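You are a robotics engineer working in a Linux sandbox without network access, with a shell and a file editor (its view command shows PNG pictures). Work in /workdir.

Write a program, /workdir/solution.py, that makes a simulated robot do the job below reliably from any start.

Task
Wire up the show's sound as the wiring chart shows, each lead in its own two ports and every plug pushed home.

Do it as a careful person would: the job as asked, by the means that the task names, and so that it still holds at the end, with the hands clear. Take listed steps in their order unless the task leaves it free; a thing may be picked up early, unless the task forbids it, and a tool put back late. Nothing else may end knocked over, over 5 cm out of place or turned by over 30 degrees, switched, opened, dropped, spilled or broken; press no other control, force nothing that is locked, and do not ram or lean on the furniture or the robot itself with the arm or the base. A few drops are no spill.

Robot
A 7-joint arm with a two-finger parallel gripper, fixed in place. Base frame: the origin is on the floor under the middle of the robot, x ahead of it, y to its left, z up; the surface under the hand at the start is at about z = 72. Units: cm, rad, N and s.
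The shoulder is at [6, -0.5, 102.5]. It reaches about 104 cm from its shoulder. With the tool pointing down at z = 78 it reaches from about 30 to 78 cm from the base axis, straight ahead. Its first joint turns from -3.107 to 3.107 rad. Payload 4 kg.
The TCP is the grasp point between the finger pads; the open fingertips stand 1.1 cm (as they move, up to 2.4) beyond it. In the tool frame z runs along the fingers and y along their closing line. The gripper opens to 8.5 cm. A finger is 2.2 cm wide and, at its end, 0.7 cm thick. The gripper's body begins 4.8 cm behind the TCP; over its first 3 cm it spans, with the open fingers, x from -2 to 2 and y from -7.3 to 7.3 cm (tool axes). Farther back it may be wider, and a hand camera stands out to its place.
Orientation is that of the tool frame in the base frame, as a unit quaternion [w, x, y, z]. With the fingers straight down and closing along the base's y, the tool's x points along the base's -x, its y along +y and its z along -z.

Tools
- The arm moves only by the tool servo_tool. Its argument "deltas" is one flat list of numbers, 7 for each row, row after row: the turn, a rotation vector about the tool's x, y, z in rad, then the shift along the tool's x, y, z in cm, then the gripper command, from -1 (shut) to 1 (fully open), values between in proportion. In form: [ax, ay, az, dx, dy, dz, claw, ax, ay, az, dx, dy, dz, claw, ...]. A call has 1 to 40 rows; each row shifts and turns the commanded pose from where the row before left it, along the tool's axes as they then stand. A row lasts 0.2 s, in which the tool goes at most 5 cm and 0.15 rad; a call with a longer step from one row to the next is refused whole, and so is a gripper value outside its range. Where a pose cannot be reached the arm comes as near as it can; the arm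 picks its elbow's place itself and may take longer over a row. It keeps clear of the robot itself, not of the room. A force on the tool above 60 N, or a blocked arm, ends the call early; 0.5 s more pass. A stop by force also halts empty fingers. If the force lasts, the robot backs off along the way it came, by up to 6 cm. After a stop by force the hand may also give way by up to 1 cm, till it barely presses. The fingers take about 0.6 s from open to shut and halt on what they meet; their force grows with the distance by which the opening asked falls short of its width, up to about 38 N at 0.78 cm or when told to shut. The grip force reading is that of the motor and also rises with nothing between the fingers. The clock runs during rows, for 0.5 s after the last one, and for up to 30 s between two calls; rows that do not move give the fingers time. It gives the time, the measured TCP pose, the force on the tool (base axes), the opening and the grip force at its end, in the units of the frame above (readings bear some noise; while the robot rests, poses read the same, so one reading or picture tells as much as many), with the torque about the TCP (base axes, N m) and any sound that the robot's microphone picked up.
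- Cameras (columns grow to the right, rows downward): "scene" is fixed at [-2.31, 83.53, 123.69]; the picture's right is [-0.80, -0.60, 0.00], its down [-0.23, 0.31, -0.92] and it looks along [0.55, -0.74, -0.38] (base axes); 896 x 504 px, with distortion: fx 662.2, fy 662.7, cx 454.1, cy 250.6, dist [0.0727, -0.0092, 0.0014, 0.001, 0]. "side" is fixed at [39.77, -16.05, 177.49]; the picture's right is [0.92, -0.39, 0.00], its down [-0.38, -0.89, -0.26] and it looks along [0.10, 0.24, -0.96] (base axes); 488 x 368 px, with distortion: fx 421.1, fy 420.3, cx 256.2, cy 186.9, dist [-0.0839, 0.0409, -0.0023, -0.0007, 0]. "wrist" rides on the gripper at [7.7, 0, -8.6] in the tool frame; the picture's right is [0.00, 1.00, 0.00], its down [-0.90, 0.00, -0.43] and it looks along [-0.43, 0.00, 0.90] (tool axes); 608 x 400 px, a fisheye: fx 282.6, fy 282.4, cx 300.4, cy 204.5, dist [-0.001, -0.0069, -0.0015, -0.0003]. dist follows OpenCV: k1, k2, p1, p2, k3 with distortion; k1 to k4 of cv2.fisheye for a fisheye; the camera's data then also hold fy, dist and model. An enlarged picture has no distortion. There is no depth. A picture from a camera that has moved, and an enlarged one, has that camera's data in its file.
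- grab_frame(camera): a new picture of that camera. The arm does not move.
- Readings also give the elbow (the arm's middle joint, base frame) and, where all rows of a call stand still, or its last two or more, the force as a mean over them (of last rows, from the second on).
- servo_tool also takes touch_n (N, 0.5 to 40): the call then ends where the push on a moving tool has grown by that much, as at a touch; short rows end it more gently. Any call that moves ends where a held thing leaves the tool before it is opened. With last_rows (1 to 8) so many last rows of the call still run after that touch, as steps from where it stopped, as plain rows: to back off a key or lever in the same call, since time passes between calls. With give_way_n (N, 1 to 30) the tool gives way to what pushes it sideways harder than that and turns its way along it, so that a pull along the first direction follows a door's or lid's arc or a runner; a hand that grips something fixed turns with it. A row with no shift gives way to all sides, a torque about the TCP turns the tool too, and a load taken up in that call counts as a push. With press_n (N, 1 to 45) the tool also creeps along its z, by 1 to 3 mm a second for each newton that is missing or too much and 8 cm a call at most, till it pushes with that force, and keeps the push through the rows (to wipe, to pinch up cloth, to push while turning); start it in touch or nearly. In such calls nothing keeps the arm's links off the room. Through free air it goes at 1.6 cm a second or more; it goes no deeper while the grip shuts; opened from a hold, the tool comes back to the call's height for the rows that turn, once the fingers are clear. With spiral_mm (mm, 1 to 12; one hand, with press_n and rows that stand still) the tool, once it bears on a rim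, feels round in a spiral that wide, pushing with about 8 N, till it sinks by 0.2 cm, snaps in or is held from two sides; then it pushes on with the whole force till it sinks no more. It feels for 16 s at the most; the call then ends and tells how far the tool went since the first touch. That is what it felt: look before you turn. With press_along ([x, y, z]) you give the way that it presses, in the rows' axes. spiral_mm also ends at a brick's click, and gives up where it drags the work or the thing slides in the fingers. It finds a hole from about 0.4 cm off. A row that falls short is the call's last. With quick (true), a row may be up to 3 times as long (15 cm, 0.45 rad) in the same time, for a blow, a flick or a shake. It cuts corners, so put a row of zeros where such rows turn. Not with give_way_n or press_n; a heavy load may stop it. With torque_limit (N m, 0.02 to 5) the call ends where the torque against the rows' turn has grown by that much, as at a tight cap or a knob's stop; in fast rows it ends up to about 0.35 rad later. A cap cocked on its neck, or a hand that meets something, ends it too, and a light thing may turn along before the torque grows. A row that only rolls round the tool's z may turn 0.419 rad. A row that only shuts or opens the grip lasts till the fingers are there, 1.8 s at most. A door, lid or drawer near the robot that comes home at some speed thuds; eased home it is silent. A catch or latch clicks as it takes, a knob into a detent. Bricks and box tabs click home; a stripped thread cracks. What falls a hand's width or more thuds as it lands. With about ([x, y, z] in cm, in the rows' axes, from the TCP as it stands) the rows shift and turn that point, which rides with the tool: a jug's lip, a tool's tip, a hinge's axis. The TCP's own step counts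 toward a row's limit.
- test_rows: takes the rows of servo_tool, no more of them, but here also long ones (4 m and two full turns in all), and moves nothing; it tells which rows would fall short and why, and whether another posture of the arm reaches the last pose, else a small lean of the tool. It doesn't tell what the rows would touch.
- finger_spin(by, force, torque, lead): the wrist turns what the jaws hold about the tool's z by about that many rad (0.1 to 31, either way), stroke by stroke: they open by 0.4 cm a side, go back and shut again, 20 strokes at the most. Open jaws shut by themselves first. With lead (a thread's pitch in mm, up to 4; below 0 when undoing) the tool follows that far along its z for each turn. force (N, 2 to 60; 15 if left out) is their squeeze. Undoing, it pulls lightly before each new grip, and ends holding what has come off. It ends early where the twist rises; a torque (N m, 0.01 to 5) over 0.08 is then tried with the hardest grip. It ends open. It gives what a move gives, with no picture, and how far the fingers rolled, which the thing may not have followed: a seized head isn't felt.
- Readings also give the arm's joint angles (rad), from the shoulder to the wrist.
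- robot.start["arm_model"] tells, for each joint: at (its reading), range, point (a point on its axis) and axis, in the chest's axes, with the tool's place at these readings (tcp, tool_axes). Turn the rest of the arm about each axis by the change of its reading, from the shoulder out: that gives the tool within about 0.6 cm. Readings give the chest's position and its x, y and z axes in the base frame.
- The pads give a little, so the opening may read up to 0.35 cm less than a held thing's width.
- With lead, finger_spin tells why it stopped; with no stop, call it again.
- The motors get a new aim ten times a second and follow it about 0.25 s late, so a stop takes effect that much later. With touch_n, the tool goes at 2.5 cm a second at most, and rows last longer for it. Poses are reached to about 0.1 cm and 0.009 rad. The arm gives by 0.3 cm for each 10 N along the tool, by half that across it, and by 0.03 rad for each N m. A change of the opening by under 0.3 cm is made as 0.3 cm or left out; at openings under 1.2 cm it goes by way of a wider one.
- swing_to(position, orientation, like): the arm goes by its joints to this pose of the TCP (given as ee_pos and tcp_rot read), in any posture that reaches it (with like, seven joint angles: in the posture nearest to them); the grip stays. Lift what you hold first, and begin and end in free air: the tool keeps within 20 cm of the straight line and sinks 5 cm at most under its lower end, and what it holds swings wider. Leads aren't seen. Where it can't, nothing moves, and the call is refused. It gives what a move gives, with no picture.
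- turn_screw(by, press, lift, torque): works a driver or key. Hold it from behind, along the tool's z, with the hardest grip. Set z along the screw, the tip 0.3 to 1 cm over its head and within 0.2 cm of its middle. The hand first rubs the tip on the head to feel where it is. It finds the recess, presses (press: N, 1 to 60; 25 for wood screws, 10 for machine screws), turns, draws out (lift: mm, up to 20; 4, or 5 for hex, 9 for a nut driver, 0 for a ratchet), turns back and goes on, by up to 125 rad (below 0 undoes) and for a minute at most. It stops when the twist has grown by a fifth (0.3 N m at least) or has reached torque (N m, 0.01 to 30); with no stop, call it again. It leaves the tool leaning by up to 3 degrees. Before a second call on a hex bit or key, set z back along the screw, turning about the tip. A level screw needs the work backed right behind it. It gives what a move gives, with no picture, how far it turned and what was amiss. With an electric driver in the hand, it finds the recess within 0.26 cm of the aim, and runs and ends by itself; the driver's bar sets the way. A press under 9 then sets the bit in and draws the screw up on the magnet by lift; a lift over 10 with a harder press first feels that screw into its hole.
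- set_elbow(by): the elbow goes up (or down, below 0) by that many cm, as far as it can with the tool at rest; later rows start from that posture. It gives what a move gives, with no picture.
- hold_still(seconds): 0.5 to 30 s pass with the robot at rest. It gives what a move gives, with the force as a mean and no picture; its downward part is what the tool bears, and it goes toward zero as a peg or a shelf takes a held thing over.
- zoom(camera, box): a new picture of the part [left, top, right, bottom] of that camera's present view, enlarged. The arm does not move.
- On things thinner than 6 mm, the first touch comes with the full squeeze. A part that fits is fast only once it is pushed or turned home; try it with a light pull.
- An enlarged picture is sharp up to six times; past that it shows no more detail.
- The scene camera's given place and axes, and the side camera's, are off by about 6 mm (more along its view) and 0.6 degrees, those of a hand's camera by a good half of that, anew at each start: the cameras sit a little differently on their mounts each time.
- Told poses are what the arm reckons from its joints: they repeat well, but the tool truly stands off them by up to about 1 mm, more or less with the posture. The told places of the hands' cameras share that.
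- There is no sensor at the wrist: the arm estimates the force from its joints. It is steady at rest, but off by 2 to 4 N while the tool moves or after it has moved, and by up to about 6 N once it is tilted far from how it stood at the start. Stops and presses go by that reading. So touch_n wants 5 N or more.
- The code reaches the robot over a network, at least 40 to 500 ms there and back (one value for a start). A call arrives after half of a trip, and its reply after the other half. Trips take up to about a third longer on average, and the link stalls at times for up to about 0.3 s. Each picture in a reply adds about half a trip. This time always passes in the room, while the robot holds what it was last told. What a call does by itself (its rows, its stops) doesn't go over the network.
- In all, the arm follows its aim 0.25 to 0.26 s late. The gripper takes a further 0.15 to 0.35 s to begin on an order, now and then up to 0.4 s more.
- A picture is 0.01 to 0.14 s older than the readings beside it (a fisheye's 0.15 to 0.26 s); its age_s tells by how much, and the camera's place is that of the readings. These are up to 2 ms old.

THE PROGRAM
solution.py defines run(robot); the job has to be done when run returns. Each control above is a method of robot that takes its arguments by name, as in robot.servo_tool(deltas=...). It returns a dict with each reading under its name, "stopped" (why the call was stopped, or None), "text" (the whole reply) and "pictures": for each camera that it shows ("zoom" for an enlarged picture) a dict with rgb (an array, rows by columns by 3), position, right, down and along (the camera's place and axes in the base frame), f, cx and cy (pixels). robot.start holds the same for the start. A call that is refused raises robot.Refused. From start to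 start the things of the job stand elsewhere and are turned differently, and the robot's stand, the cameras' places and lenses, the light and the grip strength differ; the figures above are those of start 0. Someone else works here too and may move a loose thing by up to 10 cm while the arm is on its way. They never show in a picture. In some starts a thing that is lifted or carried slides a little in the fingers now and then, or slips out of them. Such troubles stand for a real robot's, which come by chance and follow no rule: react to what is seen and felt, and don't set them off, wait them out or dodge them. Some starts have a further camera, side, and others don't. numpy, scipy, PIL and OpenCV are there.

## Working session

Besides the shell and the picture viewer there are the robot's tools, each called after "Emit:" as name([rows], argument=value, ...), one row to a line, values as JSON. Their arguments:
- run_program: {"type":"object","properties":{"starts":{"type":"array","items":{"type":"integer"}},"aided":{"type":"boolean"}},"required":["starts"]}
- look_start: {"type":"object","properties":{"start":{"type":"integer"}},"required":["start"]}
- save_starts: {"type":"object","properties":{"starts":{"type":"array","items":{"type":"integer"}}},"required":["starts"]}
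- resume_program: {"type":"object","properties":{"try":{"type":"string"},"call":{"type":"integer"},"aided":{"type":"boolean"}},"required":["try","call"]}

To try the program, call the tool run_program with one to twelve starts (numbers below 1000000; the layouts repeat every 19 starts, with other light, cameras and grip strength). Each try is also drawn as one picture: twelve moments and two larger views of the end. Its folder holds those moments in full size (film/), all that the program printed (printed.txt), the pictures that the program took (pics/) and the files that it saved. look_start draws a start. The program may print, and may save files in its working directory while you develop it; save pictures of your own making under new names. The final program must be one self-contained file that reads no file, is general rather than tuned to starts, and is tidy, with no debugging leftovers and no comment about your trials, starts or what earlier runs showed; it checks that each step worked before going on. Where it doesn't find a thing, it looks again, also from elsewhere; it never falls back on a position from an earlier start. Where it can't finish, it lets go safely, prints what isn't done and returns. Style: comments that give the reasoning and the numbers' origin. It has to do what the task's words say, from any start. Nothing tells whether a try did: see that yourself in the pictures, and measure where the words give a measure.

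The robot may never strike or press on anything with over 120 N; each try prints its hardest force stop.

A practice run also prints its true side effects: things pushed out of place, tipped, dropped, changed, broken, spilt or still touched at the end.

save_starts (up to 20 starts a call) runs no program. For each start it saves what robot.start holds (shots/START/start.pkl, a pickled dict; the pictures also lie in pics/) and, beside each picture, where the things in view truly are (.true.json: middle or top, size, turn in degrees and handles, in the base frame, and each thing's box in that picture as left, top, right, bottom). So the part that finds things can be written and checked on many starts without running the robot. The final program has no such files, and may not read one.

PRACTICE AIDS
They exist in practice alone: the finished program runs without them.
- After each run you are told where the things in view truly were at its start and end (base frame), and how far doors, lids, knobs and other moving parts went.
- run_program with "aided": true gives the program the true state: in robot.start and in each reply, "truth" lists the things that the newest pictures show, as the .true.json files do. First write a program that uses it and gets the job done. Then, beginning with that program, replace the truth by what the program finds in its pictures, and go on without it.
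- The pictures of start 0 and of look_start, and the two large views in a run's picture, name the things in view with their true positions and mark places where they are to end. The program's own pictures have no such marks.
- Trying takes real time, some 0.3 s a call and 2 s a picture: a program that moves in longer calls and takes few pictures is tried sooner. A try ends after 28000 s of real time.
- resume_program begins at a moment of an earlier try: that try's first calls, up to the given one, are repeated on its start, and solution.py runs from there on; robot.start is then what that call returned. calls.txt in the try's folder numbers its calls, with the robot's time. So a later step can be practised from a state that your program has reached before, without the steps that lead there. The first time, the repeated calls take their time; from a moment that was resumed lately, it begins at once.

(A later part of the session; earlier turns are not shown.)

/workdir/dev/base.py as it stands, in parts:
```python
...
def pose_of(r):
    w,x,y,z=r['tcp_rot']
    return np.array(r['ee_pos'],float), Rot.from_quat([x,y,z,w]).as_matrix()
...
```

View /workdir/dev/m1.png

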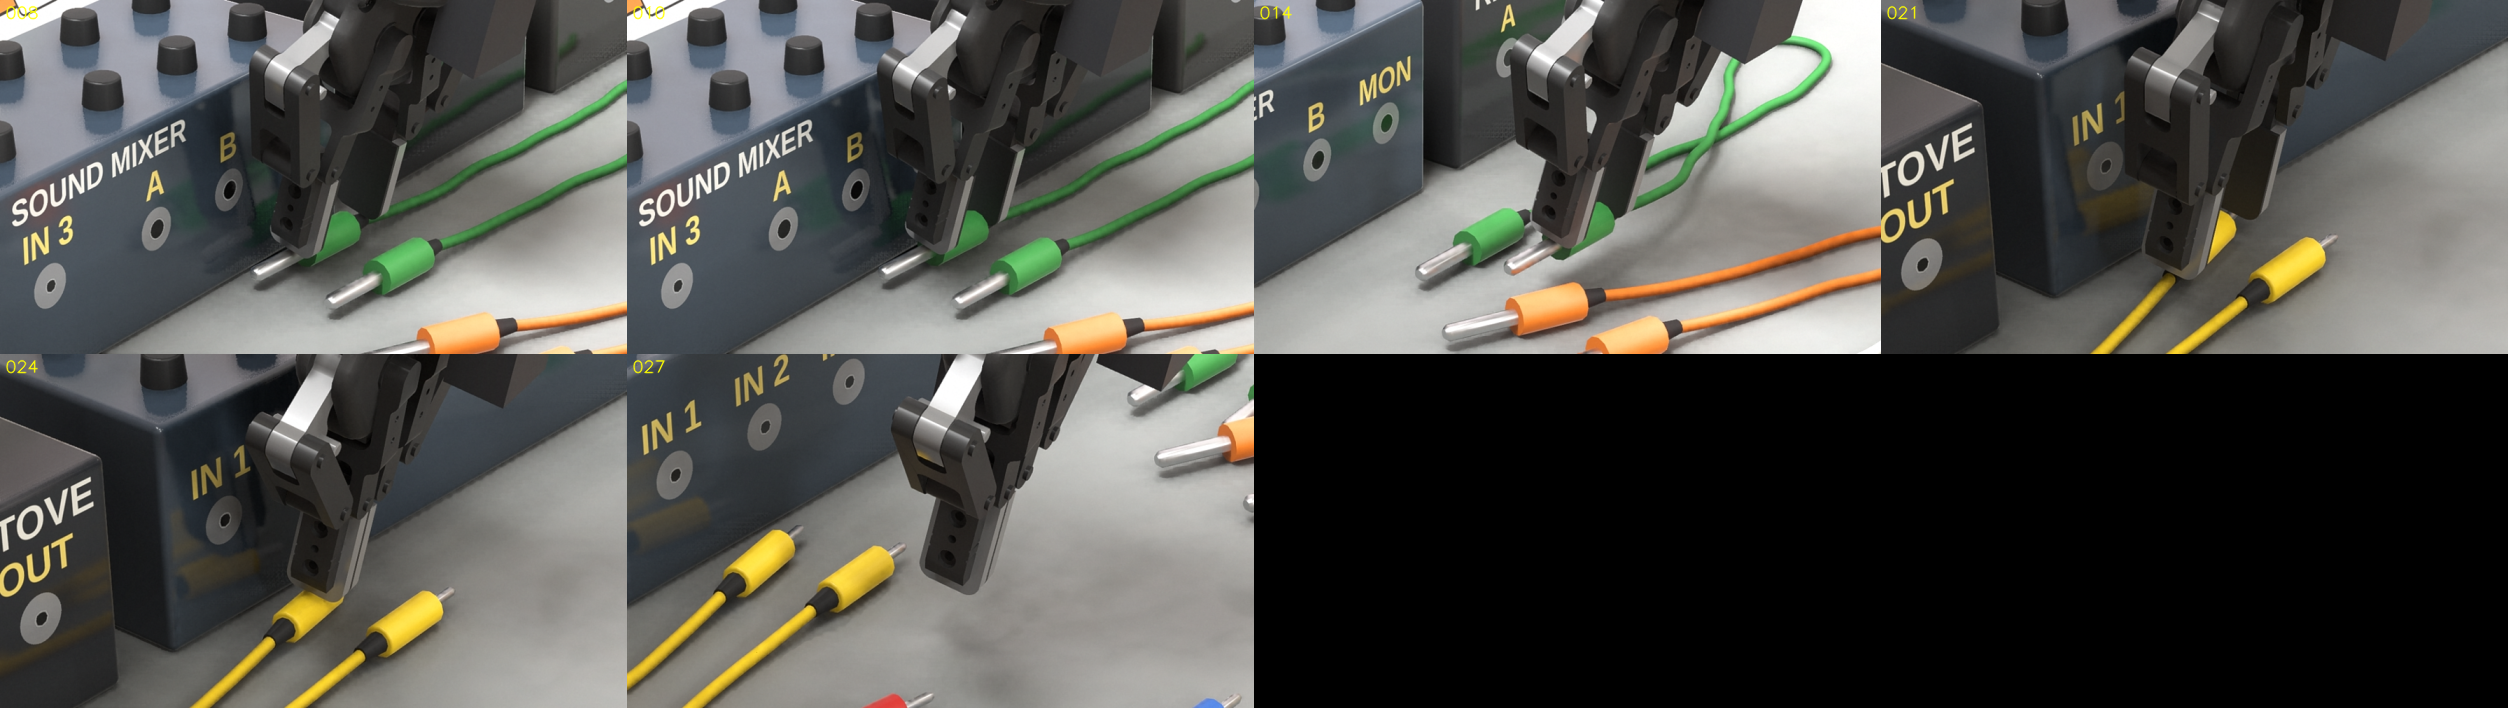

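```bash
cd /workdir; cat > /tmp/a.py <<'E'
import sys;sys.path.insert(0,'dev')
from base import *
import json
for i in range(19):
    s=pickle.load(open(f'shots/{i}/start.pkl','rb'));p,R=pose_of(s)
    az=np.arctan2(p[1],p[0]-6);yaw=np.arctan2(R[1,0],R[0,0])
    T=json.load(open(f'shots/{i}/pics/000_scene.true.json'))['things']
    print(i,s['joint angles'],'psi %.2f'%np.angle(np.exp(1j*(yaw-az))),R[2,2].round(2),s['chest position'],np.round(s['arm_model']['point'][1],1),sorted(set(round(t['centre'][2],2) for t in T if 'plug' in t['name'])),s['pictures']['scene']['position'],s['pictures']['wrist']['rgb'].shape,s['pictures']['wrist']['f'],s['pictures']['wrist'].get('model'))
print(T[:3])
E
python3 /tmp/a.py; grep -h "commanded\|out of reach\|stopped" runs/0*/printed.txt | sed 's/.*j[a-z ]*: \[[^]]*\]//' | cut -c1-330 | sort | uniq | head -20; grep -h "stopped" runs/0*/printed.txt | cut -c1-420 | head
```

```text
0 [0.044, 0.276, -0.571, 1.484, 0.15, 1.426, 2.522] psi 2.67 -1.0 [-0.01, 0.01, 102.49] [ 6.  -0.5  0. ] [72.6, 72.7] [ -2.31  83.53 123.69] (400, 608, 3) 282.6 fisheye
1 [1.129, 0.302, 0.002, 1.506, 0.0, 1.333, 2.016] psi 2.01 -1.0 [-0.01, -0.01, 102.48] [ 6.5 -0.2  0. ] [72.6, 72.7] [-16.41 106.33 119.66] (400, 608, 3) 282.6 fisheye
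2 [0.091, 0.499, 0.738, 1.365, -0.332, 1.403, -2.501] psi -2.79 -1.0 [0.01, -0.01, 102.49] [ 6.  -0.5  0. ] [72.6, 72.7] [-27.4    2.51 122.2 ] (400, 608, 3) 282.6 fisheye
3 [-1.246, 0.262, 0.028, 1.531, -0.007, 1.347, -1.868] psi -1.88 -1.0 [-0.0, -0.01, 102.51] [ 5.5 -0.2  0. ] [72.6, 72.7] [ 78.17  34.75 149.47] (400, 608, 3) 282.6 fisheye
4 [-1.56, 0.354, 0.0, 1.405, 0.0, 1.381, -1.581] psi -1.59 -1.0 [0.0, -0.0, 102.48] [ 5.5 -0.   0. ] [72.6, 72.7] [109.88  12.41 115.45] (400, 608, 3) 282.6 fisheye
5 [-0.628, 0.398, -1.093, 1.513, 0.354, 1.445, 2.667] psi 3.02 -1.0 [-0.01, -0.01, 102.47] [ 5.7 -0.4  0. ] [72.6, 72.7] [-31.9   42.37 131.24] (400, 608, 3) 282.6 fisheye
6 [-0.422, 0.461, 0.426, 1.257, -0.187, 1.459, -2.313] psi -2.47 -1.0 [0.01, -0.01, 102.48] [ 5.8 -0.5  0. ] [72.6, 72.7] [113.81  20.61 116.6 ] (400, 608, 3) 282.6 fisheye
7 [-1.223, 0.201, 0.01, 1.506, -0.002, 1.436, -1.908] psi -1.91 -1.0 [0.0, 0.01, 102.46] [ 5.5 -0.2  0. ] [72.6, 72.7] [120.17  18.07 109.52] (400, 608, 3) 282.6 fisheye
8 [1.368, 0.115, -0.023, 1.559, 0.002, 1.468, 1.751] psi 1.75 -1.0 [-0.01, -0.01, 102.47] [ 6.5 -0.1  0. ] [72.6, 72.7] [  0.18 107.46 117.08] (400, 608, 3) 282.6 fisheye
9 [-0.815, 0.801, -1.695, 1.571, 0.799, 1.658, 2.297] psi 3.11 -1.0 [0.01, 0.0, 102.47] [ 5.6 -0.4  0. ] [72.6, 72.7] [ -4.37 -38.98 111.46] (400, 608, 3) 282.6 fisheye
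10 [-0.777, 0.244, 0.03, 1.414, -0.007, 1.484, -2.337] psi -2.35 -1.0 [-0.0, -0.01, 102.46] [ 5.6 -0.4  0. ] [72.6, 72.7] [100.39  24.55 107.7 ] (400, 608, 3) 282.6 fisheye
11 [1.103, 0.391, -0.038, 1.461, 0.014, 1.288, 1.998] psi 2.01 -1.0 [0.0, 0.02, 102.48] [ 6.5 -0.2  0. ] [72.6, 72.7] [-19.94  28.97 147.87] (400, 608, 3) 282.6 fisheye
12 [-1.552, 0.3, 0.005, 1.415, -0.002, 1.428, -1.587] psi -1.59 -1.0 [-0.0, 0.01, 102.48] [ 5.5 -0.   0. ] [72.6, 72.7] [-32.29   3.13 115.52] (400, 608, 3) 282.6 fisheye
13 [1.056, 0.298, -0.021, 1.52, 0.007, 1.323, 2.065] psi 2.07 -1.0 [-0.01, 0.01, 102.49] [ 6.5 -0.3  0. ] [72.6, 72.7] [-13.54  91.87 127.48] (400, 608, 3) 282.6 fisheye
14 [1.529, 0.143, -0.017, 1.597, 0.002, 1.4, 1.597] psi 1.59 -1.0 [0.01, 0.01, 102.49] [ 6.5 -0.   0. ] [72.6, 72.7, 72.8] [-10.9   84.48 152.23] (400, 608, 3) 282.6 fisheye
15 [1.038, 0.372, -0.031, 1.466, 0.012, 1.302, 2.072] psi 2.08 -1.0 [-0.01, 0.01, 102.48] [ 6.5 -0.3  0. ] [72.6, 72.7] [  6.93 101.03 106.83] (400, 608, 3) 282.6 fisheye
16 [0.099, 0.475, 0.719, 1.346, -0.309, 1.433, -2.536] psi -2.80 -1.0 [-0.0, -0.0, 102.47] [ 6.  -0.5  0. ] [72.6, 72.7] [ 57.07  85.77 129.53] (400, 608, 3) 282.6 fisheye
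17 [0.871, 0.279, -0.042, 1.539, 0.012, 1.323, 2.229] psi 2.24 -1.0 [0.01, -0.01, 102.49] [ 6.4 -0.4  0. ] [72.6, 72.7] [ -4.89  81.06 124.85] (400, 608, 3) 282.6 fisheye
18 [0.347, 0.22, 0.661, 1.487, -0.134, 1.48, -2.829] psi -2.98 -1.0 [0.01, 0.0, 102.48] [ 6.2 -0.5  0. ] [72.6, 72.7] [101.97  -6.42 156.84] (400, 608, 3) 282.6 fisheye
[{'name': 'red lead', 'centre': [75.6, -32.5, 72.3], 'corners': [[62.8, -31.7, 72.6], [86.6, -36.3, 72.2], [86.7, -33.2, 72.2], [63.6, -28.0, 72.6]], 'top_z': 72.6, 'box': [293, 366, 421, 506]}, {'name': 'red plug', 'centre': [61.3, -27.5, 72.6], 'size': [1.2, 1.2, 5.2], 'yaw': 18.0, 'tilt': 90, 'foot_top_z': [72.0, 73.2], 'box': [420, 356, 441, 381]}, {'name': 'red plug', 'centre': [60.5, -31.2, 72.6], 'size': [1.2, 1.2, 5.2], 'yaw': 60.0, 'tilt': 90, 'foot_top_z': [72.0, 73.2], 'box': [401, 344, 422, 368]}]
 | elbow: [44.11, 1.18, 120.31] | out of reach, approached as far as the arm can: row 3 (row 3: joint 4 at its end (1 is at the shoulder); short by 2.6 cm and 0.0 rad) | joints allow a turn about the tool's z of: [4.014, -2.793] | chest position: [-0.01, 0.01, 102.49] | chest axes: [[1.0, 0.0, 0.0], [0.0, 1.0, 0.0], [0.0, 0.0, 1
 | elbow: [44.9, -15.5, 98.11] | out of reach, approached as far as the arm can: row 1 (row 1: joint 4, 6 at its end (1 is at the shoulder); short by 1.2 cm and 0.122 rad) | joints allow a turn about the tool's z of: [4.189, -2.269] | chest position: [-0.01, 0.01, 102.49] | chest axes: [[1.0, 0.0, 0.0], [0.0, 1.0, 0.0], [0.0, 0.
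 | elbow: [45.21, -14.92, 98.9] | out of reach, approached as far as the arm can: row 1 (row 1: joint 4, 6 at its end (1 is at the shoulder); short by 3.4 cm and 0.07 rad) | joints allow a turn about the tool's z of: [4.189, -2.269] | chest position: [-0.01, 0.01, 102.49] | chest axes: [[1.0, 0.0, 0.0], [0.0, 1.0, 0.0], [0.0, 0.
 | elbow: [45.6, -14.12, 99.89] | out of reach, approached as far as the arm can: row 1 (row 1: joint 4, 6 at its end (1 is at the shoulder); short by 3.0 cm and 0.0 rad) | joints allow a turn about the tool's z of: [4.014, -2.269] | chest position: [-0.01, 0.01, 102.49] | chest axes: [[1.0, 0.0, 0.0], [0.0, 1.0, 0.0], [0.0, 0.0
 | elbow: [46.12, -5.59, 114.0] | out of reach, approached as far as the arm can: row 1 (row 1: joint 4 at its end (1 is at the shoulder); short by 3.5 cm and 0.0 rad) | joints allow a turn about the tool's z of: [4.014, -2.618] | chest position: [-0.01, 0.01, 102.49] | chest axes: [[1.0, 0.0, 0.0], [0.0, 1.0, 0.0], [0.0, 0.0, 1
 | elbow: [46.2, -8.59, 111.41] | out of reach, approached as far as the arm can: row 1 (row 1: joint 6, 7 at its end (1 is at the shoulder); short by 2.9 cm and 0.122 rad) | joints allow a turn about the tool's z of: [6.283, 0.0] | chest position: [-0.01, 0.01, 102.49] | chest axes: [[1.0, 0.0, 0.0], [0.0, 1.0, 0.0], [0.0, 0.0,
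 | elbow: [46.2, -9.19, 110.9] | out of reach, approached as far as the arm can: row 10 (row 10: joint 6, 7 at its end (1 is at the shoulder); short by 0.1 cm and 0.122 rad) | joints allow a turn about the tool's z of: [6.283, 0.0] | chest position: [-0.01, 0.01, 102.49] | chest axes: [[1.0, 0.0, 0.0], [0.0, 1.0, 0.0], [0.0, 0.0
 | elbow: [46.21, -8.72, 111.41] | out of reach, approached as far as the arm can: row 1 (row 1: joint 6, 7 at its end (1 is at the shoulder); short by 1.9 cm and 0.122 rad) | joints allow a turn about the tool's z of: [6.283, 0.0] | chest position: [-0.01, 0.01, 102.49] | chest axes: [[1.0, 0.0, 0.0], [0.0, 1.0, 0.0], [0.0, 0.0
 | elbow: [46.22, -8.9, 111.1] | out of reach, approached as far as the arm can: row 1 (row 1: joint 6, 7 at its end (1 is at the shoulder); short by 1.8 cm and 0.105 rad) | joints allow a turn about the tool's z of: [6.283, 0.0] | chest position: [-0.01, 0.01, 102.49] | chest axes: [[1.0, 0.0, 0.0], [0.0, 1.0, 0.0], [0.0, 0.0, 
 | elbow: [46.28, -8.4, 111.39] | out of reach, approached as far as the arm can: row 1 (row 1: joint 6, 7 at its end (1 is at the shoulder); short by 2.1 cm and 0.122 rad) | joints allow a turn about the tool's z of: [6.283, 0.0] | chest position: [-0.01, 0.01, 102.49] | chest axes: [[1.0, 0.0, 0.0], [0.0, 1.0, 0.0], [0.0, 0.0,
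 | elbow: [46.28, -8.51, 111.3] | out of reach, approached as far as the arm can: row 1 (row 1: joint 6, 7 at its end (1 is at the shoulder); short by 1.3 cm and 0.105 rad) | joints allow a turn about the tool's z of: [6.283, 0.0] | chest position: [-0.01, 0.01, 102.49] | chest axes: [[1.0, 0.0, 0.0], [0.0, 1.0, 0.0], [0.0, 0.0,
 | elbow: [46.3, -8.01, 111.49] | out of reach, approached as far as the arm can: row 1 (row 1: joint 6, 7 at its end (1 is at the shoulder); short by 2.0 cm and 0.105 rad) | joints allow a turn about the tool's z of: [6.283, 0.0] | chest position: [-0.01, 0.01, 102.49] | chest axes: [[1.0, 0.0, 0.0], [0.0, 1.0, 0.0], [0.0, 0.0,
 | elbow: [46.3, -8.3, 111.52] | out of reach, approached as far as the arm can: row 1 (row 1: joint 6, 7 at its end (1 is at the shoulder); short by 1.1 cm and 0.122 rad) | joints allow a turn about the tool's z of: [6.283, 0.0] | chest position: [-0.01, 0.01, 102.49] | chest axes: [[1.0, 0.0, 0.0], [0.0, 1.0, 0.0], [0.0, 0.0, 
 | elbow: [46.3, -8.6, 111.19] | out of reach, approached as far as the arm can: row 1 (row 1: joint 6, 7 at its end (1 is at the shoulder); short by 1.0 cm and 0.105 rad) | joints allow a turn about the tool's z of: [6.283, 0.0] | chest position: [-0.01, 0.01, 102.49] | chest axes: [[1.0, 0.0, 0.0], [0.0, 1.0, 0.0], [0.0, 0.0, 
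 | elbow: [46.3, -8.6, 111.19] | out of reach, approached as far as the arm can: row 1 (row 1: joint 6, 7 at its end (1 is at the shoulder); short by 1.2 cm and 0.105 rad) | joints allow a turn about the tool's z of: [6.283, 0.0] | chest position: [-0.01, 0.01, 102.49] | chest axes: [[1.0, 0.0, 0.0], [0.0, 1.0, 0.0], [0.0, 0.0, 
 | elbow: [46.31, -8.5, 111.41] | out of reach, approached as far as the arm can: row 1 (row 1: joint 6, 7 at its end (1 is at the shoulder); short by 1.0 cm and 0.122 rad) | joints allow a turn about the tool's z of: [6.283, 0.0] | chest position: [-0.01, 0.01, 102.49] | chest axes: [[1.0, 0.0, 0.0], [0.0, 1.0, 0.0], [0.0, 0.0,
 | elbow: [46.39, -7.69, 111.62] | out of reach, approached as far as the arm can: row 1 (row 1: joint 6, 7 at its end (1 is at the shoulder); short by 1.4 cm and 0.105 rad) | joints allow a turn about the tool's z of: [6.283, 0.0] | chest position: [-0.01, 0.01, 102.49] | chest axes: [[1.0, 0.0, 0.0], [0.0, 1.0, 0.0], [0.0, 0.0
 | elbow: [46.4, -7.71, 111.7] | out of reach, approached as far as the arm can: row 1 (row 1: joint 6, 7 at its end (1 is at the shoulder); short by 2.5 cm and 0.105 rad) | joints allow a turn about the tool's z of: [6.283, 0.0] | chest position: [-0.01, 0.01, 102.49] | chest axes: [[1.0, 0.0, 0.0], [0.0, 1.0, 0.0], [0.0, 0.0, 
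 | the tool went since the first touch: [1.82, 0.06, 0.28] | heard: snap | stopped in row 3: it sank and bears again, or is held from two sides; the commanded pose is now the measured one
dict_keys(['stopped', 'text', 'clock', 'ee_pos', 'tcp_rot', 'wrist_force', 'moment', 'opening', 'grip_force', 'joint angles', 'elbow', "joints allow a turn about the tool's z of", 'chest position', 'chest axes', 'pictures'])
--- 2 servo_tool 20.7s {'press_n': 25, 'press_along': [0.9563047559630354, 0.0, 0.29237170472273677], 'spiral_mm': 3} [] | clock: 68.2 | ee_pos: [61.78, 16.93, 78.09] | tcp_rot: [0.012, 0.996, -0.001, 0.085] | wrist_force: [-0.4, -1.9, -2.0] | mean force: [-8.47, -1.63, 0.1] | opening: 1.2 | grip_force: 38.3 | joint angles: [0.302, 0.838, -0.056, 1.513, 0.201, 0.648, -0.489] | the tool went since the first touch: [1.
dict_keys(['stopped', 'text', 'clock', 'ee_pos', 'tcp_rot', 'wrist_force', 'moment', 'opening', 'grip_force', 'joint angles', 'elbow', "joints allow a turn about the tool's z of", 'chest position', 'chest axes', 'pictures'])
```

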